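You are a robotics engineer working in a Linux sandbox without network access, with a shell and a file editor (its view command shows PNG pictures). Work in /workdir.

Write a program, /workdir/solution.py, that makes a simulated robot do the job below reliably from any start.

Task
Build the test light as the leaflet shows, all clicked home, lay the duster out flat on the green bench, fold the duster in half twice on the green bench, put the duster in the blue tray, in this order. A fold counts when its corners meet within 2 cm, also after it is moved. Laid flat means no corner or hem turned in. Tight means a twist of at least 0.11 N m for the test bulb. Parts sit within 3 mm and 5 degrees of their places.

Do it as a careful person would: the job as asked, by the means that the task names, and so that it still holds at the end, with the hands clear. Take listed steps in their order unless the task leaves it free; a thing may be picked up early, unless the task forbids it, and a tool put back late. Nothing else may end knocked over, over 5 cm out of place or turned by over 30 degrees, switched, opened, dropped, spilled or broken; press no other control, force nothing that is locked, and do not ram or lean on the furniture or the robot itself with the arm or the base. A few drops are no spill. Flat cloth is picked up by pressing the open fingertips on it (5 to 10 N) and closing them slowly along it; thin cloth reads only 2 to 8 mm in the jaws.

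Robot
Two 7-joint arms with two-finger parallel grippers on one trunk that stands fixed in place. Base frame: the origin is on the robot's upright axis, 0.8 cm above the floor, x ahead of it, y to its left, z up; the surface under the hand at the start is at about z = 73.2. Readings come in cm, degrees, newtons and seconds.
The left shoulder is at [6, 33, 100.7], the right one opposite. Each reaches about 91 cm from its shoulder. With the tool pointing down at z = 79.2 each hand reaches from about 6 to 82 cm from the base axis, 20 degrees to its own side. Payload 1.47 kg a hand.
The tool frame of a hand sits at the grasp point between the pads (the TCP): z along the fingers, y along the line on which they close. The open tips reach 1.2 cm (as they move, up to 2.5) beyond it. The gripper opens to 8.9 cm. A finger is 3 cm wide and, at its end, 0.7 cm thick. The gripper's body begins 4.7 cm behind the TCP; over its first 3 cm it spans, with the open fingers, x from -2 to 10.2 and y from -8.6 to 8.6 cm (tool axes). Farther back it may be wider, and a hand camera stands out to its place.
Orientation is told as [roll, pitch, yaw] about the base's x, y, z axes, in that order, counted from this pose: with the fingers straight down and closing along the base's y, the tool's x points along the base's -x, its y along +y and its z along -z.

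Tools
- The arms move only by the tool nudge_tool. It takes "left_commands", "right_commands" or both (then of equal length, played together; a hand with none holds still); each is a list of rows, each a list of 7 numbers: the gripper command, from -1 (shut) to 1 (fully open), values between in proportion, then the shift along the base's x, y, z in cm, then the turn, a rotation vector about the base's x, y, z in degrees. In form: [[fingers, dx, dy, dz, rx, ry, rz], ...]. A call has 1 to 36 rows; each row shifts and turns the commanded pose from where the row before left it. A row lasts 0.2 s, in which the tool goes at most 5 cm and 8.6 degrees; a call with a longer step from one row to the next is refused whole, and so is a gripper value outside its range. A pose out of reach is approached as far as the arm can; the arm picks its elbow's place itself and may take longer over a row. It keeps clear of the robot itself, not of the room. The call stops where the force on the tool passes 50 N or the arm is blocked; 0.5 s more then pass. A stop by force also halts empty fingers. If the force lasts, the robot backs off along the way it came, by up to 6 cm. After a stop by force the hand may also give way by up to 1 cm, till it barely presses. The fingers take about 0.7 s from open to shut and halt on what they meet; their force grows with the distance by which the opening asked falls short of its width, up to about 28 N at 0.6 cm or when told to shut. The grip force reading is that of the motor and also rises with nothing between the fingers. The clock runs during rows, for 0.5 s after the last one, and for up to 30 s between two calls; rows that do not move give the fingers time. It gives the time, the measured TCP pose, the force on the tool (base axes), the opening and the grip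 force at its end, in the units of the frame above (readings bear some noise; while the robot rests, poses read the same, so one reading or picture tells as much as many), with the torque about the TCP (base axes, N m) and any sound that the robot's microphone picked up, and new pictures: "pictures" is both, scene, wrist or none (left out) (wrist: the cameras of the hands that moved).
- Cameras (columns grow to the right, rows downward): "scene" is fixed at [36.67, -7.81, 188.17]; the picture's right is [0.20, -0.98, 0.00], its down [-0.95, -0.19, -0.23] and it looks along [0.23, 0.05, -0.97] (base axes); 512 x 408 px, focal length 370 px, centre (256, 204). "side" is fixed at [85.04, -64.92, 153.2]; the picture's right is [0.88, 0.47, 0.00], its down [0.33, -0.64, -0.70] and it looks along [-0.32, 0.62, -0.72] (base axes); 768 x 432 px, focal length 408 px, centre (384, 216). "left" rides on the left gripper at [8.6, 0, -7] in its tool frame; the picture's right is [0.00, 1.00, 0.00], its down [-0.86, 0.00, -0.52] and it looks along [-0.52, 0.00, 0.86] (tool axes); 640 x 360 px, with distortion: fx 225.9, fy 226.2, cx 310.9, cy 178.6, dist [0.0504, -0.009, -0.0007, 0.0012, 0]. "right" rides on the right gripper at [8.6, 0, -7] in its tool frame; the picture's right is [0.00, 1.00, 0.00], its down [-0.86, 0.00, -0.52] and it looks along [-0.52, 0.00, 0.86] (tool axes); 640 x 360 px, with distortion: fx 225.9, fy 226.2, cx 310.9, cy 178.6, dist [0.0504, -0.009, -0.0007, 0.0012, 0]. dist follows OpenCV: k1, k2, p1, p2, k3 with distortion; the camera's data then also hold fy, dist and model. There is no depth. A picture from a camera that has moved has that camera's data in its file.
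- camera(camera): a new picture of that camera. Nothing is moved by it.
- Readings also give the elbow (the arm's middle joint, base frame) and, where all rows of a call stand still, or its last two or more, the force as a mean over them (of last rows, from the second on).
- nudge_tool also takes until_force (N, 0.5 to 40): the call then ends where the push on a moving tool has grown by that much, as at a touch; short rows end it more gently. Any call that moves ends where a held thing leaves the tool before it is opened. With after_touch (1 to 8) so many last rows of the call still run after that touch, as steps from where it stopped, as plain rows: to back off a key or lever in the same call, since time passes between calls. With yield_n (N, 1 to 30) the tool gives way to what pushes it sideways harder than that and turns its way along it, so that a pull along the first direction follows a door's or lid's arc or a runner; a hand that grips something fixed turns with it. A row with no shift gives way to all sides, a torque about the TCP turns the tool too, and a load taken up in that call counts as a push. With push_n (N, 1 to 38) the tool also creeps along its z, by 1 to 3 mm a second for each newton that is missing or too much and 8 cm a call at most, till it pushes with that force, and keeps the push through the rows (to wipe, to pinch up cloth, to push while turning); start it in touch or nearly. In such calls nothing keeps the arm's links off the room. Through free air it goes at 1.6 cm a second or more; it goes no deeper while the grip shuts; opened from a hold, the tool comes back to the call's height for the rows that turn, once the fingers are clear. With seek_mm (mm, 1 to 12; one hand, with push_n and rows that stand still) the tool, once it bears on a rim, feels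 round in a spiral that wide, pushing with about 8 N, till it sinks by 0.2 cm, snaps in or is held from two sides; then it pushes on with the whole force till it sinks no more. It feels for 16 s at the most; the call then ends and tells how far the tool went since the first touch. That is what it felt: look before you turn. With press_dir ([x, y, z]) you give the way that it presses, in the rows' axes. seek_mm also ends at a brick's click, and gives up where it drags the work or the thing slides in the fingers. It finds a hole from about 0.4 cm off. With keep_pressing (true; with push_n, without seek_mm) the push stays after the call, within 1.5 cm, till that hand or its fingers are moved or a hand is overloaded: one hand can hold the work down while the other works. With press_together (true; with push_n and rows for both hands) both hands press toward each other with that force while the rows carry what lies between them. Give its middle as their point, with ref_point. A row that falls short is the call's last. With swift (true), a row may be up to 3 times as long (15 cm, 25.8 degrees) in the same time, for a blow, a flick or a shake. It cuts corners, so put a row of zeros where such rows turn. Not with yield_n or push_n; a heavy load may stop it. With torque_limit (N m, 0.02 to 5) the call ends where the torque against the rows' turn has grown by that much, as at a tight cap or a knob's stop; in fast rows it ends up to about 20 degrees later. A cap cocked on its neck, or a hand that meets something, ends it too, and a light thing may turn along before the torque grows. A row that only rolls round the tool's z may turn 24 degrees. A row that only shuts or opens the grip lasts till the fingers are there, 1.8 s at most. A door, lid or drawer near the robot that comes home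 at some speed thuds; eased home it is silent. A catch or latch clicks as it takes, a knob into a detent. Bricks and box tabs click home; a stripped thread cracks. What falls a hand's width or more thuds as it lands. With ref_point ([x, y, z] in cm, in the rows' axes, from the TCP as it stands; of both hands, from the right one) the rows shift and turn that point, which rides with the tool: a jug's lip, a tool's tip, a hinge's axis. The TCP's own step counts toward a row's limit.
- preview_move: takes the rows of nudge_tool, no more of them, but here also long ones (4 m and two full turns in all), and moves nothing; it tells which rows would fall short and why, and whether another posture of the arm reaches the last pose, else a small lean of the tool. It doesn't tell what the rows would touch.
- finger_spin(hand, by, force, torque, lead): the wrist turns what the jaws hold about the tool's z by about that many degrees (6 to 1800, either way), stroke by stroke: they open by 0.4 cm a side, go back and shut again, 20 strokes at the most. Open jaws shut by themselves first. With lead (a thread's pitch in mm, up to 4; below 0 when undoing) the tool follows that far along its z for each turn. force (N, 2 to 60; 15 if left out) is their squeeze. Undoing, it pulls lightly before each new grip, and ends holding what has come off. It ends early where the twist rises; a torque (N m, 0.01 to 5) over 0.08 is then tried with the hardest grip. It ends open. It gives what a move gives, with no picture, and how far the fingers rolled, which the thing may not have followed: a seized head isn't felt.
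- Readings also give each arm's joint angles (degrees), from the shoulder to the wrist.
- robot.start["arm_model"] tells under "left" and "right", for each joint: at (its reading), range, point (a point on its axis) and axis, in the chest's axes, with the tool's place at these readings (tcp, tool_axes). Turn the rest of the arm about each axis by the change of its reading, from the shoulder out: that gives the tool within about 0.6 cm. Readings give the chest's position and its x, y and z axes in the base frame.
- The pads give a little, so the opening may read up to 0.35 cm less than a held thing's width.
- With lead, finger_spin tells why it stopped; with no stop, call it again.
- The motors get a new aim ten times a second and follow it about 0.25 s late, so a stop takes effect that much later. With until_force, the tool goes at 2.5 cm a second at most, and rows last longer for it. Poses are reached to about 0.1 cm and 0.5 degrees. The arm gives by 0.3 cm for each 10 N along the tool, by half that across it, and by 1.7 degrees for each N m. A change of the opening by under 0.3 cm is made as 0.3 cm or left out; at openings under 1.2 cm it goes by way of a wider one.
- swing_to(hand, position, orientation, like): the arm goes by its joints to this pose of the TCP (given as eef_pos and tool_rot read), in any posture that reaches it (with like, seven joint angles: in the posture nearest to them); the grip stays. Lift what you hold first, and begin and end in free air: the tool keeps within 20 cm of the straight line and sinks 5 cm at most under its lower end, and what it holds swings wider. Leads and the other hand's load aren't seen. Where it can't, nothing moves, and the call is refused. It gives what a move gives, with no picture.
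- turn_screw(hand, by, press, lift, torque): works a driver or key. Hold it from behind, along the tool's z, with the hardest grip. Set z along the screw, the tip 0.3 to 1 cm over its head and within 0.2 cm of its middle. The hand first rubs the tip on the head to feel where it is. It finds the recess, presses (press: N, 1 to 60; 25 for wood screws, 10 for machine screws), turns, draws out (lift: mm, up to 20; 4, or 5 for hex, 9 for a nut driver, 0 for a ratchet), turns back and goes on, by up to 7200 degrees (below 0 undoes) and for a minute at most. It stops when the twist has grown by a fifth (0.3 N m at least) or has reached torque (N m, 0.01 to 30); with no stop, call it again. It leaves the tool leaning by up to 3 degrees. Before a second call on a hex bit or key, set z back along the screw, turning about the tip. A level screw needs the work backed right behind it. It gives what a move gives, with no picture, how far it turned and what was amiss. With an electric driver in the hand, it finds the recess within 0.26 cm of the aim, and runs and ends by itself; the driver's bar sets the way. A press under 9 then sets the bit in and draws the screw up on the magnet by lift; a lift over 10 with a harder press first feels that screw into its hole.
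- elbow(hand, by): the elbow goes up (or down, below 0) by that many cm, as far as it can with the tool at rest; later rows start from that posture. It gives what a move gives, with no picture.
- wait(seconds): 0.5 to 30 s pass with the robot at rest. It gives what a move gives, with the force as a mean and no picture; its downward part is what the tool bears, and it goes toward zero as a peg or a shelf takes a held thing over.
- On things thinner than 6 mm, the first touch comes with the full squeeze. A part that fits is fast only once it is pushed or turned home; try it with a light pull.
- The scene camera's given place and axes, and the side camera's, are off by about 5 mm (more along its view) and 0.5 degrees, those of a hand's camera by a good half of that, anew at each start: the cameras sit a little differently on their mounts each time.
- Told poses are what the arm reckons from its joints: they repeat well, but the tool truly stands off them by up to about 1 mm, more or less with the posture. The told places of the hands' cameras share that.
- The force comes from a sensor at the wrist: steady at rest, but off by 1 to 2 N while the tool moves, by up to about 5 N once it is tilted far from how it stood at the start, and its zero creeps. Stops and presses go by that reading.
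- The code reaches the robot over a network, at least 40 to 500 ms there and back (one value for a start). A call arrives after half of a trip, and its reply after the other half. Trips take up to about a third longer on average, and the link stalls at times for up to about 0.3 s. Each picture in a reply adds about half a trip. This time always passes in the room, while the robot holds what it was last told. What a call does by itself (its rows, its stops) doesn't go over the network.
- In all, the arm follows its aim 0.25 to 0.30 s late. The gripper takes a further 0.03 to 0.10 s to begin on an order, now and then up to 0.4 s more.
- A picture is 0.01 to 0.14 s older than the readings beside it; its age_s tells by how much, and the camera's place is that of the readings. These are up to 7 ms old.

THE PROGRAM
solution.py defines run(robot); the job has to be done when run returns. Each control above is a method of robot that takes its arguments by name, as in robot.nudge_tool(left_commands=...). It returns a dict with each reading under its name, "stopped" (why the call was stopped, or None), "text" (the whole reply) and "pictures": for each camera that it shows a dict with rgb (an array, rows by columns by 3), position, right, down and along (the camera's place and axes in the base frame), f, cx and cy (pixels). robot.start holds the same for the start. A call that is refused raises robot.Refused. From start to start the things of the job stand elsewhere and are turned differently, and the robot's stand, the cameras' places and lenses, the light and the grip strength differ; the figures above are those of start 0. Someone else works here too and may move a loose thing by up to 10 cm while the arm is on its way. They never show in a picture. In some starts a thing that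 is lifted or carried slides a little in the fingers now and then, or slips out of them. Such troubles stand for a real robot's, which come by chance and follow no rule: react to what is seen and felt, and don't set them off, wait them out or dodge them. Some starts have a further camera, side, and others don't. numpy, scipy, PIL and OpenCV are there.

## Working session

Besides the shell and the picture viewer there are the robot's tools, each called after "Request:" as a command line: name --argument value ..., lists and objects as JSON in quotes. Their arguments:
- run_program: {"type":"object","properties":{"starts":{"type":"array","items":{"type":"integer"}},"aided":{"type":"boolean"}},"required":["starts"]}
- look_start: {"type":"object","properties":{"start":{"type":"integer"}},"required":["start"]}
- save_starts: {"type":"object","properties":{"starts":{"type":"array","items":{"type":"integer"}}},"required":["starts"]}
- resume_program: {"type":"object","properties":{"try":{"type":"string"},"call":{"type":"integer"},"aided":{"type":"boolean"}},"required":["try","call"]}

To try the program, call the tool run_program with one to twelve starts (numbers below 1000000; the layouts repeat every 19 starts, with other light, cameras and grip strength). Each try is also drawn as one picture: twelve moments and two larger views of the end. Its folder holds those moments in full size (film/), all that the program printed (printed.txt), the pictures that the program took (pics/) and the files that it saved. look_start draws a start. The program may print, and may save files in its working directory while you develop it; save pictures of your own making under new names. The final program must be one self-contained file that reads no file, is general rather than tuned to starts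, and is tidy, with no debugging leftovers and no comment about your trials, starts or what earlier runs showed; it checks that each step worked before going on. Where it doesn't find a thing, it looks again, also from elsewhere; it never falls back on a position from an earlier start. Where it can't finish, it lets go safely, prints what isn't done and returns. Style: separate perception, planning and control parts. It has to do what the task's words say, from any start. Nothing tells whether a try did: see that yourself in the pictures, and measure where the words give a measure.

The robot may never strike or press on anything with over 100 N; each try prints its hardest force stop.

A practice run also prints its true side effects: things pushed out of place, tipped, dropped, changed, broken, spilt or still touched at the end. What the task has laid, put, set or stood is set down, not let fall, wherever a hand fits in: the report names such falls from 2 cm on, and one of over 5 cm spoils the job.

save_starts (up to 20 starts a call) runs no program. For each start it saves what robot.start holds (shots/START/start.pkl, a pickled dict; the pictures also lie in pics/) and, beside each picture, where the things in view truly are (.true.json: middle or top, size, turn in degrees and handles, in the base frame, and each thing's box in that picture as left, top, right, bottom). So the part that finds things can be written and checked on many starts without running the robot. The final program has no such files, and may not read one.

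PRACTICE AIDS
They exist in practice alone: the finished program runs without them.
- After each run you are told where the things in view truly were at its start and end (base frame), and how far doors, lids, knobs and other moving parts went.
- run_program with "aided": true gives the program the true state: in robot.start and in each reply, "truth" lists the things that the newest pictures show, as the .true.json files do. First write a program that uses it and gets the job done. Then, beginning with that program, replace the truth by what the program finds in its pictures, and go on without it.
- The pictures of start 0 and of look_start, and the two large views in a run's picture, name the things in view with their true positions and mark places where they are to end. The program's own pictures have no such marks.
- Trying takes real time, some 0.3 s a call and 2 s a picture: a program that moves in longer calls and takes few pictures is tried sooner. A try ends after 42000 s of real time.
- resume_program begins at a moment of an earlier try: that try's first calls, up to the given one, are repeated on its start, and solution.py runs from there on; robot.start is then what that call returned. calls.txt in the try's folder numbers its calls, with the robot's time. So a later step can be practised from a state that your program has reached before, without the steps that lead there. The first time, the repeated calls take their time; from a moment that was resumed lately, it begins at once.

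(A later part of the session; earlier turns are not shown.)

```bash
cd /workdir && cp -r src /tmp/src_149 && cat dev/trace.py | head -120; cat dev/ed.py; cat lg.sh
```

```text
import traceback
def after(cls,name,fn):
    f=getattr(cls,name)
    def g(self,*a,**k):
        x=f(self,*a,**k)
        try: fn(self,x,*a,**k)
        except Exception as e: log('traceerr',name,repr(e))
        return x
    setattr(cls,name,g)
def tr(p,h):
    t=TRUTH.get(TN[p])
    return '' if t is None else 'true %s t%d'%(apply(inverse(h.frame),t['centre']),t['tilt'])
def ps(p,P): return '%s t%.0f y%.0f'%(p.middle(P),tilt_of(P),bearing(-P[:3,2]) if abs(P[2,2])<.9 else bearing(P[:3,0]))
TAG=['init']
_print=print
def print(*a,**k):
    _print(*a,**k)
    if 'file' not in k: log('PRINT #%d'%_N[0],*a)
after(Hand,'view',lambda h,v:keep(v,TAG[0],frame=h.frame,side=h.side))
after(Link,'call',lambda L,r,*a,**k:heard(r) and log('   #%d'%_N[0],heard(r)))
after(Workcell,'calibrate',lambda c,x,h,a:log('cal #%d'%_N[0],h.side,(inverse(true_frame(shot_truth(start_id()%19)))@h.frame)[:3,3],(inverse(h.told_mount)@h.mount)[:3,3]))
after(Workcell,'survey',lambda c,x,h,w=False:log('survey #%d v%d'%(_N[0],_V[0]),w,[(p.name[-4:],*p.middle(P)[:2].round().astype(int).tolist()) for p,P in c.scene.poses.items() if p not in c.scene.fitted]))
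after(Builder,'inspect',lambda b,x,p:log('inspect #%d v%d'%(_N[0],_V[0]),p.name[-6:],x,ps(p,b.scene.poses[p]),tr(p,b.hand)))
after(TransferPlanner,'step',lambda s,t,h:log(' plan',s.hand.side,t and '%.0f>%.0f w%.1f o%.1f grip%s to %s'%(180-tilt_of(t.start@t.grip),180-tilt_of(t.goal@t.grip),t.width,t.opening,t.grip[:3,3],t.goal[:2,3].round(1))))
after(Builder,'take',lambda b,x,p,t:log(' took #%d'%_N[0],b.hand.opening))
_sd=Builder.set_down
def sd(b,p,place,seat):
    TAG[0]='held'; b.hand.view(); TAG[0]=p.name[-4:]; log(' over #%d v%d'%(_N[0],_V[0]),(b.hand.pose-place)[:3,3],tr(p,b.hand)); n=_N[0]; x=_sd(b,p,place,seat); log(' set',x,_N[0]-n,(b.hand.pose-place)[:3,3],b.hand.force); return x
Builder.set_down=sd
after(Builder,'latch_holder',lambda b,x,r:log(' latch #%d'%_N[0],x))
after(Builder,'press_home',lambda b,x,p:log(' pressed #%d'%_N[0],np.array(ZS[-3:])-ZS[-4]))
ZS=[]
after(Hand,'touch',lambda h,x,p,*a,**k:ZS.extend([p[2,3],h.pose[2,3]]))
after(Hand,'bear',lambda h,x,*a,**k:ZS.append(h.pose[2,3]))
TW=[]
after(Hand,'nudge',lambda h,x,*a,**k:TW.append(h.twist) if 'twist' in k else 'torque_limit' in k and log(' stroke #%d'%_N[0],x[:30]))
after(Builder,'wring',lambda b,x,*a:(log(' wring #%d'%_N[0],x,np.array(TW[-12:])),TW.clear()))
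after(Hand,'bear',lambda h,x,f,*a,**k:f>100 and log('  bear #%d'%_N[0],f,h.force,h.pose[:3,3]))
def save_state(c,name,folder=None):
    pickle.dump(dict(hands=[(h.frame,h.mount,h.told_mount,h.is_calibrated,h.asked) for h in c.hands],parked=[h.side for h in c.parked],low=c.scene.low,high=c.scene.high,clutter=c.scene.clutter,poses={KIT.index(p):P for p,P in c.scene.poses.items()},fitted=[KIT.index(p) for p in c.scene.fitted],sounds=c.link.sounds,tray=c.scene.tray,folder=folder,call=_N[0]),open(name+'.state','wb')); folder or log('STATE',name,'#%d'%_N[0],'t%.0f'%c.link.reading['clock'])
def load_state(robot,path):
    fix_start(robot); c=Workcell(Link(robot)); d=pickle.load(open(path,'rb'))
    for h,x in zip(c.hands,d['hands']): h.frame,h.mount,h.told_mount,h.is_calibrated,h.asked=x
    c.parked=[h for h in c.hands if h.side in d['parked']]; S=c.scene=Scene.__new__(Scene); S.low,S.high,S.clutter=d['low'],d['high'],d['clutter']; S.poses={KIT[i]:P for i,P in d['poses'].items()}; S.fitted=[KIT[i] for i in d['fitted']]; c.link.sounds+=d['sounds']; S.tray=d.get('tray'); c.folder=d.get('folder'); return c
after(Builder,'fit',lambda b,x,p:save_state(b.cell,p.name.split()[-1]))

def corners(F): return apply(inverse(F),TRUTH['duster']['own_corners'])
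def gaps(F):
    C=corners(F); return np.sort([length(a-b) for a,b in itertools.combinations(C,2)])
_TOP=[0]; LAST=[None]
after(Hand,'view',lambda h,v:LAST.__setitem__(0,v))
def looked(f,d):
    v=LAST[0]; n=len(f.folds); half=(24,18,12)[n]; c=f.place if n==0 else d.middle; k=128/half; F=f.hand.frame
    im=v.sample(v.rgb,at_height(grid(c-half,c+half-1/k,1/k),f.level()))[::-1,::-1,::-1].copy(); C=corners(F)
    for i,p in enumerate(C): cv2.circle(im,(int((c[1]+half-p[1])*k),int((c[0]+half-p[0])*k)),2,[(0,0,255),(255,0,0),(0,0,0),(255,255,255)][i],1)
    G=gaps(F); tag='%d #%d f%d %.2f'%(start_id(),_N[0],n,[TRUTH['duster']['lies_open'],G[1],G[-1]][n]); cv2.putText(im,tag,(3,250),0,.5,(255,255,255),1); cv2.imwrite('top%02d.png'%_TOP[0],im); _TOP[0]+=1
    more=''
    if n: A=d.axes(f.folds[0]); more='%s %s %s'%(np.diff(d.spans(A[0]))[[0,-1],0].round(1),np.diff(d.spans(A[1]))[[0,-1],0].round(1),np.r_[A@(C[:,:2]-d.middle).T,C.T[2:]].round(1).tolist())
    log('look',tag,'v%d'%_V[0],int(is_folded(d,f.folds)),'a%.2f'%(d.area/DUSTER_SIDE**2*2**n),d.middle.round(1),more,*(['oh%.1f/%.1f'%(f.scene.low[0]-d.ends()[0,0],-22.5-np.sort(C[:,0])[1])] if n and d.ends()[0,0]<-22 else []))
    save_state(f.cell,'c%d'%_N[0],{k:v for k,v in f.__dict__.items() if k not in('cell','scene','hand','planner')})
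after(Folder,'look',looked)
after(Folder,'__init__',lambda f,x,c:log('folder #%d'%_N[0],f.place,f.scene.tray[:2,3],f.scene.low,f.scene.high))

def after_static(cls,name,fn):
    f=getattr(cls,name)
    def g(*a,**k):
        x=f(*a,**k)
        try: fn(x,*a,**k)
        except Exception as e: log('traceerr',name,repr(e))
        return x
    setattr(cls,name,staticmethod(g))
def near(h,n=1):
    C=corners(h.frame); p=apply(h.pose,[0,0,2.45]); return C[np.argsort(length(C-p))[:n]]
def slid(t,x,st):
    if len(t.hands)>1: log('  at edge #%d'%_N[0],*[near(h)[0].round(1) for h in t.hands],*[h.read('wrist_force')[2] for h in t.hands])
after(Team,'slide',slid)
def hemlog(x,t,c,w):
    C=corners(t.hands[0].frame); C=C[C[:,2]<4]; C=C[np.argsort(-C[:,1])]
    log('  hem #%d'%_N[0],c.hem.round(),x.round(1).tolist(),'true',(C-at_height(c.hem,0)).round(1).tolist(),*([apply(inverse(h.pose),near(h)[0]).round(1) for h in t.hands] if w>20 else []))
after_static(Folder,'find_hem',hemlog)
def glided(t,x,P,W,step):
    h=t.hands[0]; C=corners(h.frame); p=apply(h.pose,[0,0,2.45])
    if step<1 and len(W)>4: log('  scoop #%d'%_N[0],h.side[0],*[k.opening for k in t.hands],'y%.0f'%p[1],'z',*np.sort(C[:,2])[::-1].round(1)[:(C[:,2]>1).sum()]); cv2.imwrite('shot%03d_scoop.png'%_N[0],cv2.resize(h.view().rgb[60:360,110:510,::-1],(267,200),interpolation=cv2.INTER_AREA))
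after(Team,'glide',glided)
def ds(c): return ' '.join('%s%s%d:%d/%d:%d>%d'%(s.hand.side[0],'+-'[s.facing<0],s.roll,s.last_roll,s.lean,s.last_lean,round(np.degrees(np.arctan2(p[:2,2]@c.along,-p[2,2])))) for s,p in zip(c.scoops,c.landing[-2]))+' w%.0f c%.0f'%(bearing(c.along),c.cost)
_th=Folder.take_hem
def th(f,t,c): log('  plan',ds(c)); _th(f,t,c)
Folder.take_hem=th
after(Link,'call',lambda L,r,n,**k:n=='nudge_tool' and 'short' in r['text'] and log('   #%d'%_N[0],'SHORT',extra(r)[:300]))
after(Link,'call',lambda L,r,n,**k:n=='elbow' and log('   elbow #%d'%_N[0],k['hand'][0],np.array(r[k['hand']+'_joint angles']).round().astype(int)))

def taut(x,t):
    t.hands[0].view(); C=corners(t.hands[0].frame); C=C[np.argsort(C[:,2])]; log('  taut #%d'%_N[0],x[:,1],*[h.read('wrist_force')[1] for h in t.hands],'%.1f'%length(C[2]-C[3]),*(C[:2]-t.poses[:,:3,3].mean(0)*[1,1,0]).round(1))
after_static(Folder,'draw_taut',taut)
def sub(f,a,b,n=1):
    f='/workdir/src/'+f if not '/' in f else f
    import glob; f=glob.glob(f+'*')[0]
    s=open(f).read(); assert s.count(a)>=1,(f,a); open(f,'w').write(s.replace(a,b) if n==0 else s.replace(a,b,n))
def block(f,start,end,new):
    """replace from the line holding `start` up to (not including) the text `end` (None: end of file)"""
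    import glob; f=glob.glob('/workdir/src/'+f+'*')[0]
    s=open(f).read(); i=s.index(start); j=len(s) if end is None else s.index(end,i+len(start)); open(f,'w').write(s[:i]+new+s[j:])
for d in /workdir/runs/$1*; do cut -c6-${3:-170} $d/log.txt | sed "s/  */ /g; s/[][,'()]//g" | tail -${2:-14}; done
```

```bash
cd /workdir && cat > /tmp/e.py <<'E'
import sys; sys.path.insert(0,'/workdir/dev')
from ed import *
sub('55','''(10 - self.last_lean) / 8
''','''(10 - self.last_lean) / 8
        headroom = FULL_OPENING * heading(self.lean)[1] - PAD_HALF_WIDTH * abs(heading(self.roll)[1]) - 0.35
        self.dip = min(headroom, np.interp(self.overhang, (THIN_OVERHANG, THIN_OVERHANG + 0.1), (THIN_DIP, 2.3)))
        self.depth = 1.3 * self.dip - 0.8
''')
sub('55','''        dip = min(FULL_OPENING * heading(self.lean)[1] - PAD_HALF_WIDTH * abs(heading(self.roll)[1]) - 0.35, 2.3)
        edge = self.overhang - 0.3
''','''        dip, edge = self.dip, self.overhang - 0.3
''')
sub('55','''runs, heights = (8.3, 4.3, 2.3, 2.1, 0.9, -1.2, -0.5), (8.8''','''runs, heights = self.depth + np.array([6.1, 2.1, 0.1, -0.1, -1.3, -3.4, -2.7]), (8.8''')
sub('10','''GRIP_DEPTH = 2.2''','''THIN_DIP = 1.7
GRIP_DEPTH = 1.4''')
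E
python /tmp/e.py; cat > dev/v.py <<'E'
LIMIT[0]=400; STOP=1; RESUME={72:'141_start72/c560'}
Folder.draw_taut=staticmethod(lambda t:np.zeros((2,2)))
E
./build.sh dev/trace.py dev/x1.py dev/z.py dev/v.py
```

```text
(no output)
```

Request:
resume_program --try "141_start72" --call 560 --aided true

```text
start 72: the program ran to its end; ended at 1104 s after 56 calls; force stops 0; side effects: none; picture: runs/150_start72/film.png
truly, at the start (base frame, cm): skirt ring middle [40.3, -15.8, 75.3], turned 154.0 degrees; bulb holder middle [47.6, -14.9, 76.4], turned 41.0 degrees; test bulb middle [71.5, -17.4, 76.3], turned -80.0 degrees; switch module middle [42.3, 3.6, 75.5], turned 33.0 degrees; fuse bridge middle [72.3, 3.3, 75.1], turned 74.0 degrees; pilot neon middle [53.0, -0.2, 75.1], turned -151.0 degrees; probe terminal middle [78.1, 6.5, 75.1], turned 135.0 degrees; duster middle [60.0, 13.0, 76.5], its own corners [[52.0, 18.4, 74.4], [55.0, 9.6, 74.5], [57.7, 8.0, 79.2], [62.5, 18.9, 74.4]], 23% lying open; green bench top [68.7, -27.0, 74.4], turned -97.0 degrees; blue tray top [62.6, 47.8, 74.8], turned -97.0 degrees; solder reel middle [53.9, -37.3, 78.7], turned -97.0 degrees; folded beige shorts middle [50.4, -39.4, 76.8], turned -96.0 degrees; folded beige shorts middle [48.3, -40.7, 75.1], turned -98.0 degrees; red tape middle [46.5, -44.9, 78.6], turned -97.0 degrees
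truly, at the end (base frame, cm): skirt ring middle [59.1, -2.0, 79.3], turned -132.0 degrees; bulb holder middle [59.1, -2.0, 78.6], turned 114.0 degrees; test bulb middle [59.1, -2.0, 82.3], turned 77.0 degrees; switch module middle [58.5, -7.6, 77.7], turned -97.0 degrees; fuse bridge middle [59.8, -13.1, 77.7], turned -97.0 degrees; pilot neon middle [56.1, -10.8, 77.6], turned -87.0 degrees; probe terminal middle [55.7, -13.8, 77.8], turned -67.0 degrees; duster middle [61.1, 18.6, 74.6], its own corners [[55.0, 32.6, 74.4], [52.5, 5.9, 74.8], [53.9, 5.4, 74.4], [57.0, 32.5, 74.4]], 52% lying open; green bench top [68.7, -27.0, 74.4], turned -97.0 degrees; blue tray top [62.6, 47.8, 74.8], turned -97.0 degrees; red tape middle [46.5, -44.9, 78.6], turned -97.0 degrees; folded beige shorts middle [50.4, -39.4, 76.8], turned -96.0 degrees; solder reel middle [53.9, -37.3, 78.7], turned -97.0 degrees; folded beige shorts middle [48.3, -40.7, 75.1], turned -98.0 degrees; blue tray middle [62.6, 47.8, 75.8], turned -97.0 degrees; dish middle [71.6, -45.4, 75.5], turned -97.0 degrees
```

```bash
cd /workdir && ./last.sh 14 _l
```

```text
look 72 #6 f0 0.95 v2 1 a0.96 -6.7 27.8 
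 at edge #14 -24. 43.7 0.2 -23.9 16.6 0.2 3.3 4.5
 plan l+-10:0/25:10>18 r+0:0/25:10>30 w0 c7
 scoop #18 l 0.16 0.16 y42 z 3.9 3.2
 hem #25 -8. 27. 1.1 -1.4 2.1 -0.8 true 0.8 12.3 -0.0 2.0 -14.7 -0.0  0.9 -0.1 0.7 -0.3 -0. -0.1
 a  4.4 38.4 13.5 10 -0.4 0.9 15.3 |  4.4 15.1 13.5 18 -0.8 -0.3 15.9 |
 0  0.6 37.3 8.8 14 -0.5 1. 10.5 |  1.5 14. 8.7 23 -1. -0.4 10.9 |
 1 -3.4 37.4 5.  18 -0.6 0.9 6.8 | -2.5 14. 5.  30 -1.2 -0.3 7.1 |
 2 -5.4 37.3 2.5 18 -0.5 1. 4.2 | -4.5 14. 2.5 30 -1.2 -0.3 4.7 |
 3 -5.6 37.3 1.  18 -0.6 0.9 2.7 | -4.8 14. 1.  30 -1.2 -0.4 3.2 |
 4 -6.2 37.3 1.2 18 -1. 0.8 2.9 | -5.4 14. 1.4 30 -1. -0.8 2.9 |
 5 -7.2 37.3 1.6 18 -1.1 1.7 -0.  | -6.5 14. 1.9 30 -1.1 -1.8 0.3 |
look 72 #52 f1 2.00 v21 1 a1.01 -0.6 25.9 13.6 13.7 27. 27.8 -7.3 -7.3 -5.9 -5.3 13.3 -13.5 -13.9 13.4 -0.0 0.4 -0.0 -0.0
```

View /workdir/m.png

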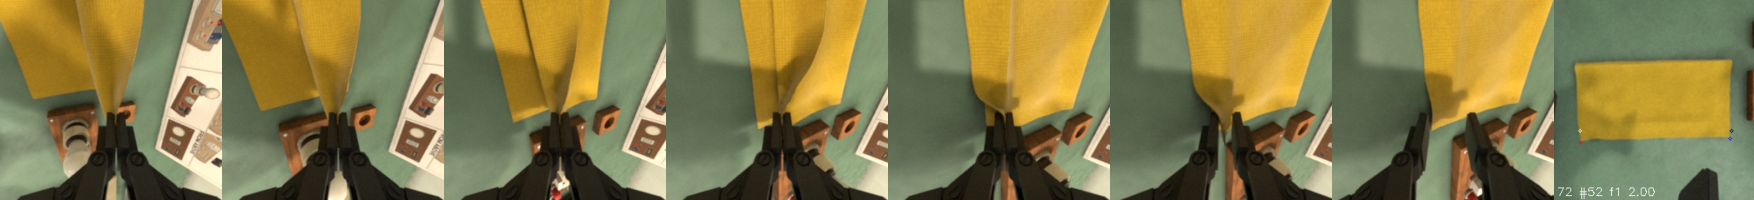

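```bash
cd /workdir && cat > dev/v.py <<'E'
LIMIT[0]=400; STOP=1; RESUME={72:'141_start72/c560'}
Folder.draw_taut=staticmethod(lambda t:np.zeros((2,2)))
CORNER_INSETS=(4.5,)
E
./build.sh dev/trace.py dev/x1.py dev/z.py dev/v.py
```

```text
(no output)
```

Request:
resume_program --try "141_start72" --call 560 --aided true

```text
start 72: the program ran to its end; ended at 1072 s after 24 calls; force stops 0; side effects: none; picture: runs/151_start72/film.png
truly, at the start (base frame, cm): skirt ring middle [40.3, -15.8, 75.3], turned 154.0 degrees; bulb holder middle [47.6, -14.9, 76.4], turned 41.0 degrees; test bulb middle [71.5, -17.4, 76.3], turned -80.0 degrees; switch module middle [42.3, 3.6, 75.5], turned 33.0 degrees; fuse bridge middle [72.3, 3.3, 75.1], turned 74.0 degrees; pilot neon middle [53.0, -0.2, 75.1], turned -151.0 degrees; probe terminal middle [78.1, 6.5, 75.1], turned 135.0 degrees; duster middle [60.0, 13.0, 76.5], its own corners [[52.0, 18.4, 74.4], [55.0, 9.6, 74.5], [57.7, 8.0, 79.2], [62.5, 18.9, 74.4]], 23% lying open; green bench top [68.7, -27.0, 74.4], turned -97.0 degrees; blue tray top [62.6, 47.8, 74.8], turned -97.0 degrees; solder reel middle [53.9, -37.3, 78.7], turned -97.0 degrees; folded beige shorts middle [50.4, -39.4, 76.8], turned -96.0 degrees; folded beige shorts middle [48.3, -40.7, 75.1], turned -98.0 degrees; red tape middle [46.5, -44.9, 78.6], turned -97.0 degrees
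truly, at the end (base frame, cm): skirt ring middle [59.1, -2.0, 79.3], turned -132.0 degrees; bulb holder middle [59.1, -2.0, 78.6], turned 114.0 degrees; test bulb middle [59.1, -2.0, 82.3], turned 77.0 degrees; switch module middle [58.5, -7.6, 77.7], turned -97.0 degrees; fuse bridge middle [59.8, -13.1, 77.7], turned -97.0 degrees; pilot neon middle [56.1, -10.8, 77.6], turned -87.0 degrees; probe terminal middle [55.7, -13.8, 77.8], turned -67.0 degrees; duster middle [52.1, 23.7, 74.5], its own corners [[40.7, 39.2, 74.4], [37.1, 12.3, 74.5], [63.7, 7.9, 74.5], [67.2, 34.9, 74.7]], 94% lying open; green bench top [68.7, -27.0, 74.4], turned -97.0 degrees; blue tray top [62.6, 47.8, 74.8], turned -97.0 degrees; blue tray middle [62.6, 47.8, 75.8], turned -97.0 degrees
The duster: its hem wasn't caught well; looking again.
```

```bash
cd /workdir && ./last.sh 14 _l
```

```text
look 72 #6 f0 0.95 v2 1 a0.96 -6.7 27.8 
 at edge #14 -23.7 43.8 -0.  -23.9 16.8 0.  3.9 5.0
 plan l+-10:0/25:10>18 r+10:10/25:10>30 w0 c8
 scoop #18 l 0.16 0.81 y39 z 4.3 2.9
PRINT #20 The duster: its hem wasnt caught well; looking again.
```

View /workdir/m.png

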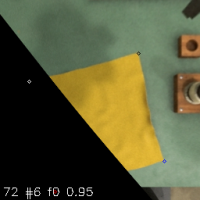

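```bash
cd /workdir && cp /tmp/src_149/*.py src/ && cat > /tmp/e.py <<'E'
import sys; sys.path.insert(0,'/workdir/dev')
from ed import *
sub('55','''    last_lean: float

''','''    last_lean: float
    splay: float = 0

''')
sub('55','(0, 0, 0, 0, 1.3, 3.6, 3.6)','(0, 0, 0, 0, 1.3, 4.2, 4.2)')
block('55','    def poses(self, hem, along, stations','        rotations = np.array([turn(at','''    def poses(self, hem, along, stations, way_up=1, rolls=()):
        """The tool poses for stations: the lower fingertip's run from the hem along the duster, its height, lean and opening."""
        runs, heights, leans, openings = np.transpose(stations)[..., None]
        left, rolls = way_up * heading(bearing(along) + 90), [*rolls] + [self.last_roll] * len(runs)
''')
sub('55','dipping=4)','rolls=[self.roll] * 4)')
sub('55','0.9, -1.2, -0.5)','0.9, -1.8, -1.1)')
sub('55','''for station in approach), *stations], way_up)''','''for station in approach), *stations], way_up, rolls)''')
sub('55','''        return self.poses(hem, along, [*((*station, 0.6''','''        rolls = [self.splay] * (len(approach) + 1) if self.splay and way_up > 0 else []
        return self.poses(hem, along, [*((*station, 0.6''')
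sub('55','''                offers = [(*landing[:3]''','''                pair[0].splay, pair[1].splay = SPLAY, -SPLAY
                offers = [(*landing[:3]''')
sub('10','STOW_ASIDE =','SPLAY = 22  # How far the hands roll apart so that the duster hangs from a taut hem.\nSTOW_ASIDE =')
E
python /tmp/e.py; grep -n "def attitude" -A8 src/00_head.py; cat > dev/v.py <<'E'
LIMIT[0]=400; STOP=1; RESUME={72:'141_start72/c560'}
E
./build.sh dev/trace.py dev/x1.py dev/z.py dev/v.py; python - <<'E'
import sys; sys.path.insert(0,'/workdir/dev')
from lib import *
print(attitude(90,20*heading(90)).round(2))
E
```

```text
98:def attitude(azimuth, lean=(0, 0)):
99-    """Tool rotation: the camera side faces `azimuth`, the fingers lean by the level vector `lean`."""
100-    return turn([lean[1], -lean[0], 0]) @ turn(UP * (azimuth + 180)) @ TOOL_DOWN
101-
102-
103-def azimuth_and_lean(rotation):
104-    axis = rotation[:3, 2]
105-    lean = unit(axis[:2]) * np.degrees(np.arctan2(length(axis[:2]), -axis[2]))
106-    return bearing(turn([-lean[1], lean[0], 0]) @ rotation[:3, 0]), lean
[[ 0.    1.    0.  ]
 [ 0.94 -0.    0.34]
 [ 0.34 -0.   -0.94]]
```

```bash
cd /workdir && sed -i 's/= SPLAY, -SPLAY/= -SPLAY, SPLAY/' src/55_fold.py && ./build.sh dev/trace.py dev/x1.py dev/z.py dev/v.py
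```

```text
(no output)
```

Request:
resume_program --try "141_start72" --call 560 --aided true

```text
start 72: the program ran to its end; ended at 1113 s after 58 calls; force stops 0; side effects: none; picture: runs/152_start72/film.png
truly, at the start (base frame, cm): skirt ring middle [40.3, -15.8, 75.3], turned 154.0 degrees; bulb holder middle [47.6, -14.9, 76.4], turned 41.0 degrees; test bulb middle [71.5, -17.4, 76.3], turned -80.0 degrees; switch module middle [42.3, 3.6, 75.5], turned 33.0 degrees; fuse bridge middle [72.3, 3.3, 75.1], turned 74.0 degrees; pilot neon middle [53.0, -0.2, 75.1], turned -151.0 degrees; probe terminal middle [78.1, 6.5, 75.1], turned 135.0 degrees; duster middle [60.0, 13.0, 76.5], its own corners [[52.0, 18.4, 74.4], [55.0, 9.6, 74.5], [57.7, 8.0, 79.2], [62.5, 18.9, 74.4]], 23% lying open; green bench top [68.7, -27.0, 74.4], turned -97.0 degrees; blue tray top [62.6, 47.8, 74.8], turned -97.0 degrees; solder reel middle [53.9, -37.3, 78.7], turned -97.0 degrees; folded beige shorts middle [50.4, -39.4, 76.8], turned -96.0 degrees; folded beige shorts middle [48.3, -40.7, 75.1], turned -98.0 degrees; red tape middle [46.5, -44.9, 78.6], turned -97.0 degrees
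truly, at the end (base frame, cm): skirt ring middle [59.1, -2.0, 79.3], turned -132.0 degrees; bulb holder middle [59.1, -2.0, 78.6], turned 114.0 degrees; test bulb middle [59.1, -2.0, 82.3], turned 77.0 degrees; switch module middle [58.5, -7.6, 77.7], turned -97.0 degrees; fuse bridge middle [59.8, -13.1, 77.7], turned -97.0 degrees; pilot neon middle [56.1, -10.8, 77.6], turned -87.0 degrees; probe terminal middle [55.7, -13.8, 77.8], turned -67.0 degrees; duster middle [58.8, 18.4, 74.7], its own corners [[54.0, 32.5, 75.5], [50.5, 6.5, 74.4], [51.4, 5.3, 74.4], [54.0, 32.1, 74.4]], 46% lying open; green bench top [68.7, -27.0, 74.4], turned -97.0 degrees; blue tray top [62.6, 47.8, 74.8], turned -97.0 degrees; red tape middle [46.5, -44.9, 78.6], turned -97.0 degrees; folded beige shorts middle [50.4, -39.4, 76.8], turned -96.0 degrees; solder reel middle [53.9, -37.3, 78.7], turned -97.0 degrees; folded beige shorts middle [48.3, -40.7, 75.1], turned -98.0 degrees; blue tray middle [62.6, 47.8, 75.8], turned -97.0 degrees; dish middle [71.6, -45.4, 75.5], turned -97.0 degrees
```

```bash
cd /workdir && ./last.sh 14 _l
```

```text
look 72 #6 f0 0.95 v2 1 a0.96 -6.6 27.8 
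 at edge #14 -23.9 43.8 0.2 -23.9 16.7 0.1 3.8 5.0
 plan l+-10:0/20:10>18 r+0:0/25:10>30 w0 c8
 scoop #18 l 0.16 0.16 y42 z 3.9 3.0
 taut #22  0.82 -0.75 -1.9 1.4 28.0  1. 12. 0.6  1.9 -14.6 1.4
 hem #27 -8. 27. -0.7 -1.8 0.9 -1.2 true -1.2 11.8 -0.0 0.8 -15.3 -0.0  1.1 -0. 1.  -0.2 -0. -0.1
 a  4.3 39.3 12.7 24 -0.2 1.6 13.7 |  4.4 14.3 12.8 28 -0.7 -1.2 14.9 |
 0 -0.5 37.8 8.8 26 -0.3 1.6 9.8 |  1.1 12.8 8.8 32 -0.9 -1.2 10.8 |
 1 -4.6 37.7 5.  18 -0.5 1.1 6.4 | -2.9 12.8 5.  30 -1.3 -0.2 7.2 |
 2 -6.3 37.8 2.6 18 -0.5 1.1 4.1 | -4.9 12.7 2.6 30 -1.3 -0.2 4.7 |
 3 -6.4 37.8 1.2 18 -0.6 1.1 2.6 | -5.1 12.7 1.1 30 -1.3 -0.2 3.2 |
 4 -7.1 37.8 1.3 18 -1. 1. 2.5 | -5.8 12.7 1.4 30 -2.1 0.3 3.7 |
 5 -8.3 37.8 1.6 18 -0.9 1. 1.1 | -7.2 12.7 2.  30 -2.2 -0.1 1.7 |
look 72 #54 f1 1.50 v22 1 a0.91 -2.4 25.5 12.1 12.9 27.9 28.  -6.8 -7.3 -6.3 -6.7 13.3 -12.9 -14.0 13.0 1.1 -0.0 -0.0 -0.0
```

View /workdir/m.png

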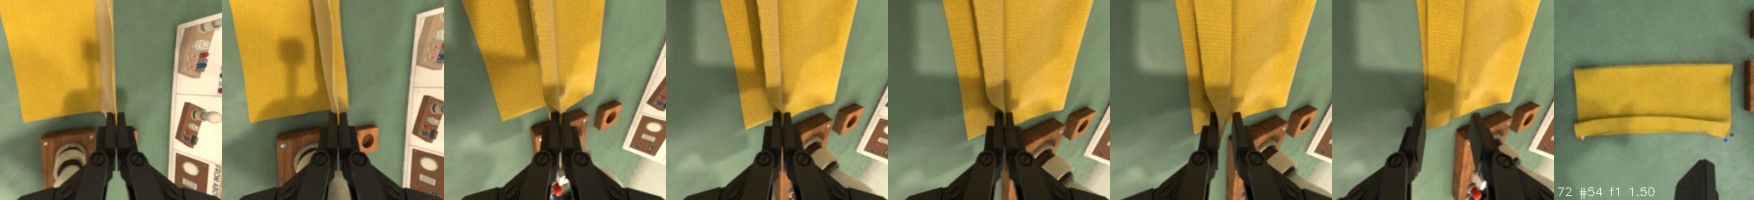

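```bash
cd /workdir && cat > dev/v.py <<'E'
LIMIT[0]=400; STOP=1; RESUME={72:'141_start72/c560'}
Folder.draw_taut=staticmethod(lambda t:np.zeros((2,2)))
E
./build.sh dev/trace.py dev/x1.py dev/z.py dev/v.py
```

```text
(no output)
```

Request:
resume_program --try "141_start72" --call 560 --aided true

```text
start 72: the program ran to its end; ended at 1110 s after 56 calls; force stops 0; side effects: none; picture: runs/153_start72/film.png
truly, at the start (base frame, cm): skirt ring middle [40.3, -15.8, 75.3], turned 154.0 degrees; bulb holder middle [47.6, -14.9, 76.4], turned 41.0 degrees; test bulb middle [71.5, -17.4, 76.3], turned -80.0 degrees; switch module middle [42.3, 3.6, 75.5], turned 33.0 degrees; fuse bridge middle [72.3, 3.3, 75.1], turned 74.0 degrees; pilot neon middle [53.0, -0.2, 75.1], turned -151.0 degrees; probe terminal middle [78.1, 6.5, 75.1], turned 135.0 degrees; duster middle [60.0, 13.0, 76.5], its own corners [[52.0, 18.4, 74.4], [55.0, 9.6, 74.5], [57.7, 8.0, 79.2], [62.5, 18.9, 74.4]], 23% lying open; green bench top [68.7, -27.0, 74.4], turned -97.0 degrees; blue tray top [62.6, 47.8, 74.8], turned -97.0 degrees; solder reel middle [53.9, -37.3, 78.7], turned -97.0 degrees; folded beige shorts middle [50.4, -39.4, 76.8], turned -96.0 degrees; folded beige shorts middle [48.3, -40.7, 75.1], turned -98.0 degrees; red tape middle [46.5, -44.9, 78.6], turned -97.0 degrees
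truly, at the end (base frame, cm): skirt ring middle [59.1, -2.0, 79.3], turned -132.0 degrees; bulb holder middle [59.1, -2.0, 78.6], turned 114.0 degrees; test bulb middle [59.1, -2.0, 82.3], turned 77.0 degrees; switch module middle [58.5, -7.6, 77.7], turned -97.0 degrees; fuse bridge middle [59.8, -13.1, 77.7], turned -97.0 degrees; pilot neon middle [56.1, -10.8, 77.6], turned -87.0 degrees; probe terminal middle [55.7, -13.8, 77.8], turned -67.0 degrees; duster middle [59.2, 18.8, 74.5], its own corners [[53.6, 32.6, 74.5], [51.4, 5.9, 74.6], [51.4, 5.6, 74.4], [53.9, 32.7, 74.4]], 51% lying open; green bench top [68.7, -27.0, 74.4], turned -97.0 degrees; blue tray top [62.6, 47.8, 74.8], turned -97.0 degrees; red tape middle [46.5, -44.9, 78.6], turned -97.0 degrees; folded beige shorts middle [50.4, -39.4, 76.8], turned -96.0 degrees; solder reel middle [53.9, -37.3, 78.7], turned -97.0 degrees; folded beige shorts middle [48.3, -40.7, 75.1], turned -98.0 degrees; blue tray middle [62.6, 47.8, 75.8], turned -97.0 degrees; dish middle [71.6, -45.4, 75.5], turned -97.0 degrees
```

```bash
cd /workdir && ./last.sh 14 _l
```

```text
look 72 #6 f0 0.95 v2 1 a0.96 -6.7 27.8 
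 at edge #14 -23.8 43.7 0.2 -23.8 16.8 0.2 4.1 4.2
 plan l+-10:0/20:10>18 r+0:0/25:10>30 w0 c8
 scoop #18 l 0.16 0.16 y42 z 3.9 3.1
 hem #25 -8. 27. -1.3 -1.4 0.1 -0.9 true -1.7 12.1 -0.0 -0.1 -14.9 -0.0  1. -0. 0.8 -0.3 0. -0. 
 a  4.5 38.3 12.7 24 -0.2 1.6 13.9 |  4.3 15.1 12.6 28 -0.6 -1.2 14.7 |
 0 -0.9 37.2 8.7 26 -0.3 1.5 9.9 |  0.2 14. 8.8 32 -0.9 -1.1 10.8 |
 1 -4.9 37.1 5.  18 -0.6 1. 6.7 | -3.7 13.9 4.9 30 -1.3 -0.3 7.  |
 2 -6.9 37.2 2.5 18 -0.5 1. 4.1 | -5.7 13.9 2.4 30 -1.2 -0.3 4.5 |
 3 -7.1 37.2 1.  18 -0.6 1. 2.6 | -6. 13.9 0.9 30 -1.3 -0.3 3.1 |
 4 -7.7 37.2 1.2 18 -1. 1.3 2.3 | -6.6 14. 1.3 30 -1.3 -0.9 2.6 |
 5 -8.9 37.1 1.6 18 -0.7 1.7 0.1 | -7.9 13.9 1.9 30 -0.7 -1.9 0.1 |
look 72 #52 f1 0.36 v21 1 a1.00 -2. 25.9 13.3 13.2 27.1 27.8 -7.1 -7.2 -7.1 -6.8 13.2 -13.6 -13.9 13.3 0.1 0.2 -0.0 -0.0
```

View /workdir/m.png

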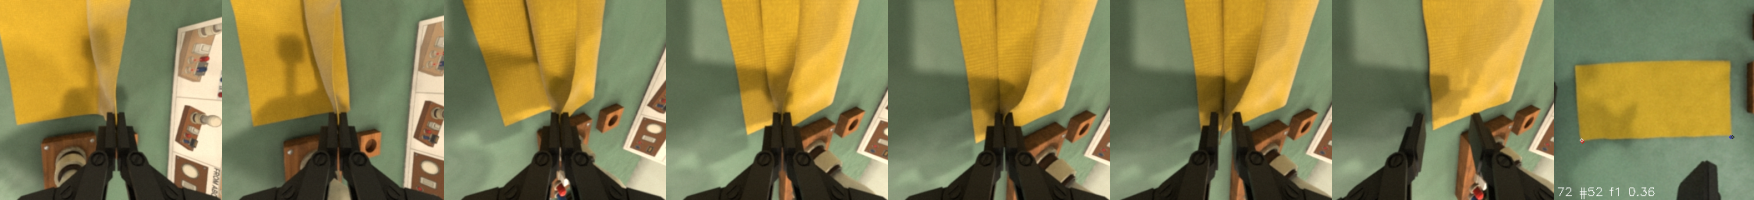

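```bash
cd /workdir && for s in 72 75; do grep -h "f1 \|plan [lr][+-]\|scoop\|hem #" runs/141_start$s/log.txt | cut -c6-220 | sed "s/  */ /g; s/[][,'()]//g" | head -5; ls runs/141_start$s | grep -c top; done; cat dev/hooks.py | grep -n "def keep" -A8; ls runs/141_start72 | head -30 | tr '\n' ' '
```

```text
 plan l+-10:0/20:10>18 r+0:0/25:10>30 w0 c8
 scoop #572 l 0.16 0.16 y42 z 3.1 2.6
 hem #579 -9. 27. -0.8 -1.2 0.2 -0.4 true -1.1 12.4 -0.0 0.0 -14.5 -0.0  0.7 -0.1 1.2 -0.3 0. 0.9
look 72 #586 f1 5.30 v97 1 a0.98 -2.5 26.3 13.3 13.1 26.9 27.8 -1.9 -2.6 -7.2 -6.9 12.8 -13.4 -13.8 13.1 1.9 2.4 -0.0 -0.0
look 72 #595 f1 5.32 v98 1 a0.99 -10. 26.1 13.2 13.2 27.1 27.6 -1.7 -2.7 -7.4 -6.7 12.9 -13.3 -13.6 13.3 1.8 2.4 -0.0 -0.0 oh1.3/0.4
14
 plan l+-10:0/20:10>18 r+0:0/25:10>30 w0 c8
 scoop #559 l 0.11 0.16 y42 z 3.2 1.5
 hem #566 -9. 27. -2.9 -2.9 -0.9 -2.2 true -3.3 10.8 -0.1 -1.2 -16.2 -0.1  0.9 -0. 2.5 -0.5 0. 0.7
look 75 #576 f1 5.67 v90 1 a0.99 -4.3 24.3 13.3 13.3 26.8 27.9 -2.7 -1.9 -7.2 -7.1 13.3 -13.3 -13.6 13.6 1.8 1.9 -0.1 -0.1
look 75 #585 f1 5.64 v91 1 a0.98 -10. 23.8 13.3 13.2 27. 27.7 -2.2 -1.9 -7.2 -6.7 13.5 -13.2 -13.5 13.8 1.6 1.8 -0.1 -0.4 oh1.3/1.0
12
32:def keep(v,tag,**extra):
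33-    os.makedirs('v',exist_ok=True)
34-    d=dict(png=cv2.imencode('.png',v.rgb[...,::-1])[1],f=v.focal[0],fy=v.focal[1],cx=v.centre[0],cy=v.centre[1],dist=v.distortion,pose=v.pose,tool=v.tool,opening=v.opening,truth=dict(TRUTH),call=_N[0],**extra)
35-    pickle.dump(d,open('v/%03d_%s.pkl'%(_V[0],tag),'wb')); _V[0]+=1
36-def loadv(f):
37-    d=pickle.load(open(f,'rb')); d['rgb']=cv2.imdecode(d['png'],1)[...,::-1]; v=View(d,d['pose'],d['tool'],d['opening']); v.d=d; return v
38-def extra(r): return ' | '.join(l.split('; the commanded')[0] for l in r['text'].split('\n') if not l.startswith(('left_','right_','chest','clock','right joints','left joints','stops so far')))
39-def fix_start(robot):
40-    """resume support"""
bridge.state bulb.state c515.state c527.state c536.state c551.state c560.state c586.state c595.state c610.state c623.state c637.state c649.state c664.state c679.state c695.state calls.txt film film.png holder.state log.txt neon.state pics printed.txt ring.state shot572_scoop.png shot600_scoop.png shot628_scoop.png shot657_scoop.png shot687_scoop.png 
```

```bash
cd /workdir && python - <<'E'
import pickle,glob,cv2,numpy as np
rows=[]
for s,vs in ((72,(93,94,95,96)),(75,(86,87,88,89))):
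    ims=[]
    for v in vs:
        d=pickle.load(open(glob.glob(f'runs/141_start{s}/v/{v:03d}*')[0],'rb')); im=cv2.imdecode(d['png'],1); ims.append(cv2.resize(im[:,90:530],(330,270),interpolation=cv2.INTER_AREA))
    rows.append(np.hstack(ims))
cv2.imwrite('m.png',np.vstack(rows))
E
```

```text
(no output)
```

View /workdir/m.png

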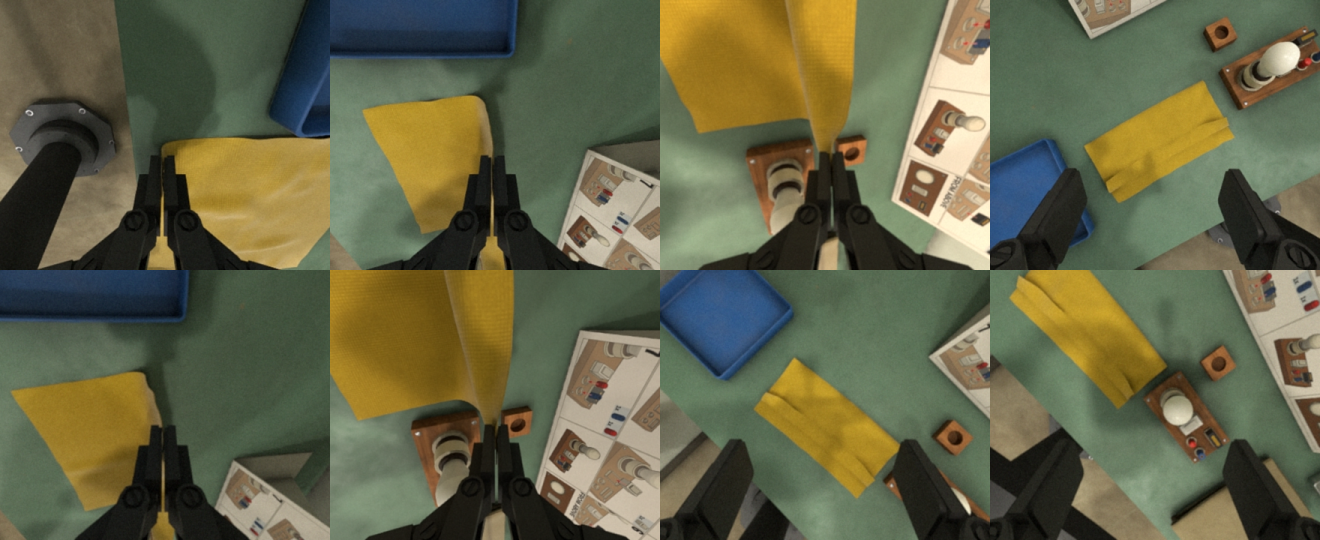

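```bash
cd /workdir && python - <<'E'
import pickle,glob,cv2,numpy as np
ims=[]
for v in (8,10,12,16):
    d=pickle.load(open(glob.glob(f'runs/153_start72/v/{v:03d}*')[0],'rb')); 
    if d['side']!='right': d=pickle.load(open(glob.glob(f'runs/153_start72/v/{v-1:03d}*')[0],'rb'))
    im=cv2.imdecode(d['png'],1)[:220,200:420]; im=cv2.convertScaleAbs(im,alpha=1.7,beta=-70); ims.append(cv2.resize(im,(385,385),interpolation=cv2.INTER_CUBIC))
cv2.imwrite('m.png',np.hstack(ims))
E
```

```text
(no output)
```

View /workdir/m.png

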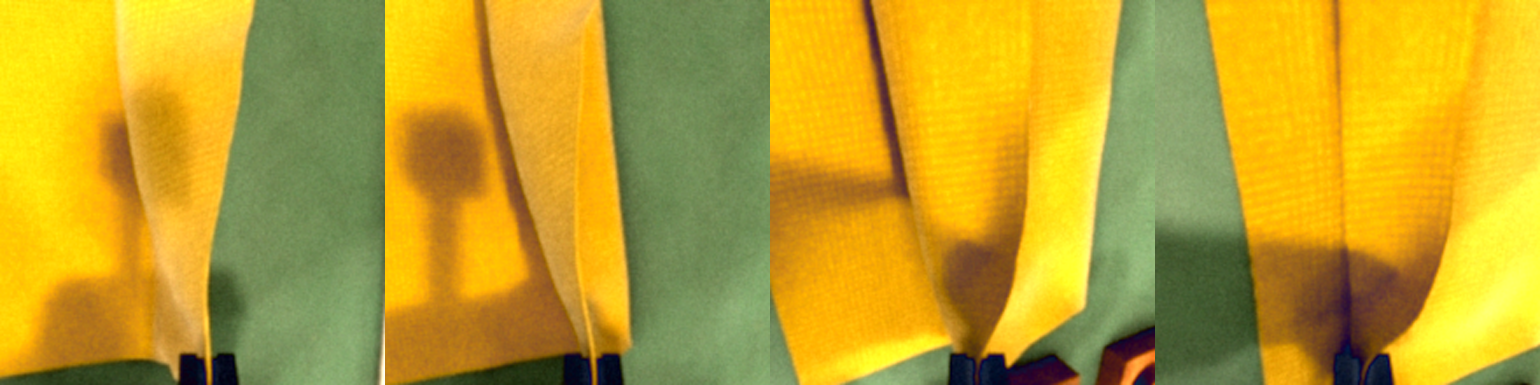

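```bash
cd /workdir && cat > dev/z4.py <<'E'
def peek(t,tag):
    v=t.hands[-1].view(); im=cv2.convertScaleAbs(v.rgb[0:220,200:420,::-1],alpha=1.5,beta=-55); cv2.putText(im,str(tag),(3,212),0,.5,(255,255,255),1); cv2.imwrite('shot%03d_l.png'%_N[0],im)
_m=Team.move
def mv(t,*S,**k):
    if len(t.hands)>1 and k.get('step')==2.5 and len(S)>2:
        peek(t,'s')
        for i,s in enumerate(S): _m(t,s,**k); peek(t,i)
    else:
        x=_m(t,*S,**k)
        if len(t.hands)>1 and k.get('step') in (4.99,1.8): peek(t,k['step'])
        return x
Team.move=mv
E
./build.sh dev/trace.py dev/x1.py dev/z4.py dev/v.py
```

```text
(no output)
```

Request:
resume_program --try "141_start72" --call 560 --aided true

```text
start 72: the program ran to its end; ended at 1102 s after 46 calls; force stops 0; side effects: none; picture: runs/154_start72/film.png
truly, at the start (base frame, cm): skirt ring middle [40.3, -15.8, 75.3], turned 154.0 degrees; bulb holder middle [47.6, -14.9, 76.4], turned 41.0 degrees; test bulb middle [71.5, -17.4, 76.3], turned -80.0 degrees; switch module middle [42.3, 3.6, 75.5], turned 33.0 degrees; fuse bridge middle [72.3, 3.3, 75.1], turned 74.0 degrees; pilot neon middle [53.0, -0.2, 75.1], turned -151.0 degrees; probe terminal middle [78.1, 6.5, 75.1], turned 135.0 degrees; duster middle [60.0, 13.0, 76.5], its own corners [[52.0, 18.4, 74.4], [55.0, 9.6, 74.5], [57.7, 8.0, 79.2], [62.5, 18.9, 74.4]], 23% lying open; green bench top [68.7, -27.0, 74.4], turned -97.0 degrees; blue tray top [62.6, 47.8, 74.8], turned -97.0 degrees; solder reel middle [53.9, -37.3, 78.7], turned -97.0 degrees; folded beige shorts middle [50.4, -39.4, 76.8], turned -96.0 degrees; folded beige shorts middle [48.3, -40.7, 75.1], turned -98.0 degrees; red tape middle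 [46.5, -44.9, 78.6], turned -97.0 degrees
truly, at the end (base frame, cm): skirt ring middle [59.1, -2.0, 79.3], turned -132.0 degrees; bulb holder middle [59.1, -2.0, 78.6], turned 114.0 degrees; test bulb middle [59.1, -2.0, 82.3], turned 77.0 degrees; switch module middle [58.5, -7.6, 77.7], turned -97.0 degrees; fuse bridge middle [59.8, -13.1, 77.7], turned -97.0 degrees; pilot neon middle [56.1, -10.8, 77.6], turned -87.0 degrees; probe terminal middle [55.7, -13.8, 77.8], turned -67.0 degrees; duster middle [59.2, 19.2, 74.5], its own corners [[53.9, 33.3, 74.5], [51.1, 6.6, 74.5], [51.3, 6.0, 74.4], [53.9, 33.0, 74.4]], 50% lying open; green bench top [68.7, -27.0, 74.4], turned -97.0 degrees; blue tray top [62.6, 47.8, 74.8], turned -97.0 degrees; red tape middle [46.5, -44.9, 78.6], turned -97.0 degrees; folded beige shorts middle [50.4, -39.4, 76.8], turned -96.0 degrees; solder reel middle [53.9, -37.3, 78.7], turned -97.0 degrees; folded beige shorts middle [48.3, -40.7, 75.1], turned -98.0 degrees; blue tray middle [62.6, 47.8, 75.8], turned -97.0 degrees; dish middle [71.6, -45.4, 75.5], turned -97.0 degrees
```

```bash
cd /workdir && ./last.sh 4 _l
```

```text
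 plan l+-10:0/20:10>18 r+0:0/25:10>30 w0 c8
 scoop #18 l 0.16 0.16 y42 z 3.8 3.5
 hem #35 -8. 27. -1.1 -1.0 -0.5 -0.4 true -1.5 12.5 -0.0 -0.6 -14.4 -0.0  0.8 -0.1 0.5 -0.3 -0. 0.1
look 72 #42 f1 0.64 v14 1 a0.99 -2. 26.3 13.4 13.5 27.3 27.6 -7.1 -7.4 -7.1 -7.0 13.5 -13.4 -13.9 13.2 0.1 0.1 -0.0 -0.0
```

View /workdir/m.png

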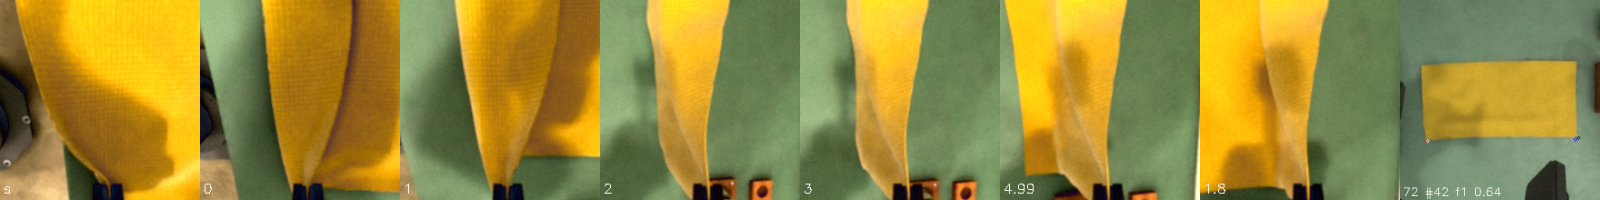

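```bash
cd /workdir && cat > /tmp/e.py <<'E'
import sys; sys.path.insert(0,'/workdir/dev')
from ed import *
sub('55','way_up=1, rolls=()):','way_up=1, rolls=(), toe=0):')
sub('55','attitude(bearing(self.facing * left), roll','attitude(bearing(self.facing * left) + toe, roll')
sub('55','*stations], way_up, rolls)','*stations], way_up, rolls, TOE * way_up * np.sign(self.splay))')
sub('10','STOW_ASIDE =','TOE = 15\nSTOW_ASIDE =')
E
python /tmp/e.py; cat >> dev/z4.py <<'E'
_g=Team.glide
def gl(t,P,W,step):
    if step<1: return _g(t,P,W,step)
    for i in range(len(P)):
        _g(t,P[i:i+1],W[i:i+1],step)
        if i<len(P)-2: peek(t,'L%d'%i)
Team.glide=gl
E
sed -i "s/        peek(t,'s')/        pass/; s/_m(t,s,\*\*k); peek(t,i)/_m(t,s,**k); i==3 and peek(t,i)/; s/in (4.99,1.8)/in (1.8,)/" dev/z4.py
./build.sh dev/trace.py dev/x1.py dev/z4.py dev/v.py
```

```text
(no output)
```

Request:
resume_program --try "141_start72" --call 560 --aided true

```text
start 72: the program ran to its end; ended at 1108 s after 52 calls; force stops 0; side effects: none; picture: runs/155_start72/film.png
truly, at the start (base frame, cm): skirt ring middle [40.3, -15.8, 75.3], turned 154.0 degrees; bulb holder middle [47.6, -14.9, 76.4], turned 41.0 degrees; test bulb middle [71.5, -17.4, 76.3], turned -80.0 degrees; switch module middle [42.3, 3.6, 75.5], turned 33.0 degrees; fuse bridge middle [72.3, 3.3, 75.1], turned 74.0 degrees; pilot neon middle [53.0, -0.2, 75.1], turned -151.0 degrees; probe terminal middle [78.1, 6.5, 75.1], turned 135.0 degrees; duster middle [60.0, 13.0, 76.5], its own corners [[52.0, 18.4, 74.4], [55.0, 9.6, 74.5], [57.7, 8.0, 79.2], [62.5, 18.9, 74.4]], 23% lying open; green bench top [68.7, -27.0, 74.4], turned -97.0 degrees; blue tray top [62.6, 47.8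, 74.8], turned -97.0 degrees; solder reel middle [53.9, -37.3, 78.7], turned -97.0 degrees; folded beige shorts middle [50.4, -39.4, 76.8], turned -96.0 degrees; folded beige shorts middle [48.3, -40.7, 75.1], turned -98.0 degrees; red tape middle [46.5, -44.9, 78.6], turned -97.0 degrees
truly, at the end (base frame, cm): skirt ring middle [59.1, -2.0, 79.3], turned -132.0 degrees; bulb holder middle [59.1, -2.0, 78.6], turned 114.0 degrees; test bulb middle [59.1, -2.0, 82.3], turned 77.0 degrees; switch module middle [58.5, -7.6, 77.7], turned -97.0 degrees; fuse bridge middle [59.8, -13.1, 77.7], turned -97.0 degrees; pilot neon middle [56.1, -10.8, 77.6], turned -87.0 degrees; probe terminal middle [55.7, -13.8, 77.8], turned -67.0 degrees; duster middle [59.5, 18.9, 74.5], its own corners [[54.1, 32.9, 75.1], [51.8, 6.1, 74.6], [51.8, 5.6, 74.4], [54.0, 32.7, 74.4]], 51% lying open; green bench top [68.7, -27.0, 74.4], turned -97.0 degrees; blue tray top [62.6, 47.8, 74.8], turned -97.0 degrees; red tape middle [46.5, -44.9, 78.6], turned -97.0 degrees; folded beige shorts middle [50.4, -39.4, 76.8], turned -96.0 degrees; solder reel middle [53.9, -37.3, 78.7], turned -97.0 degrees; folded beige shorts middle [48.3, -40.7, 75.1], turned -98.0 degrees; blue tray middle [62.6, 47.8, 75.8], turned -97.0 degrees; dish middle [71.6, -45.4, 75.5], turned -97.0 degrees
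```

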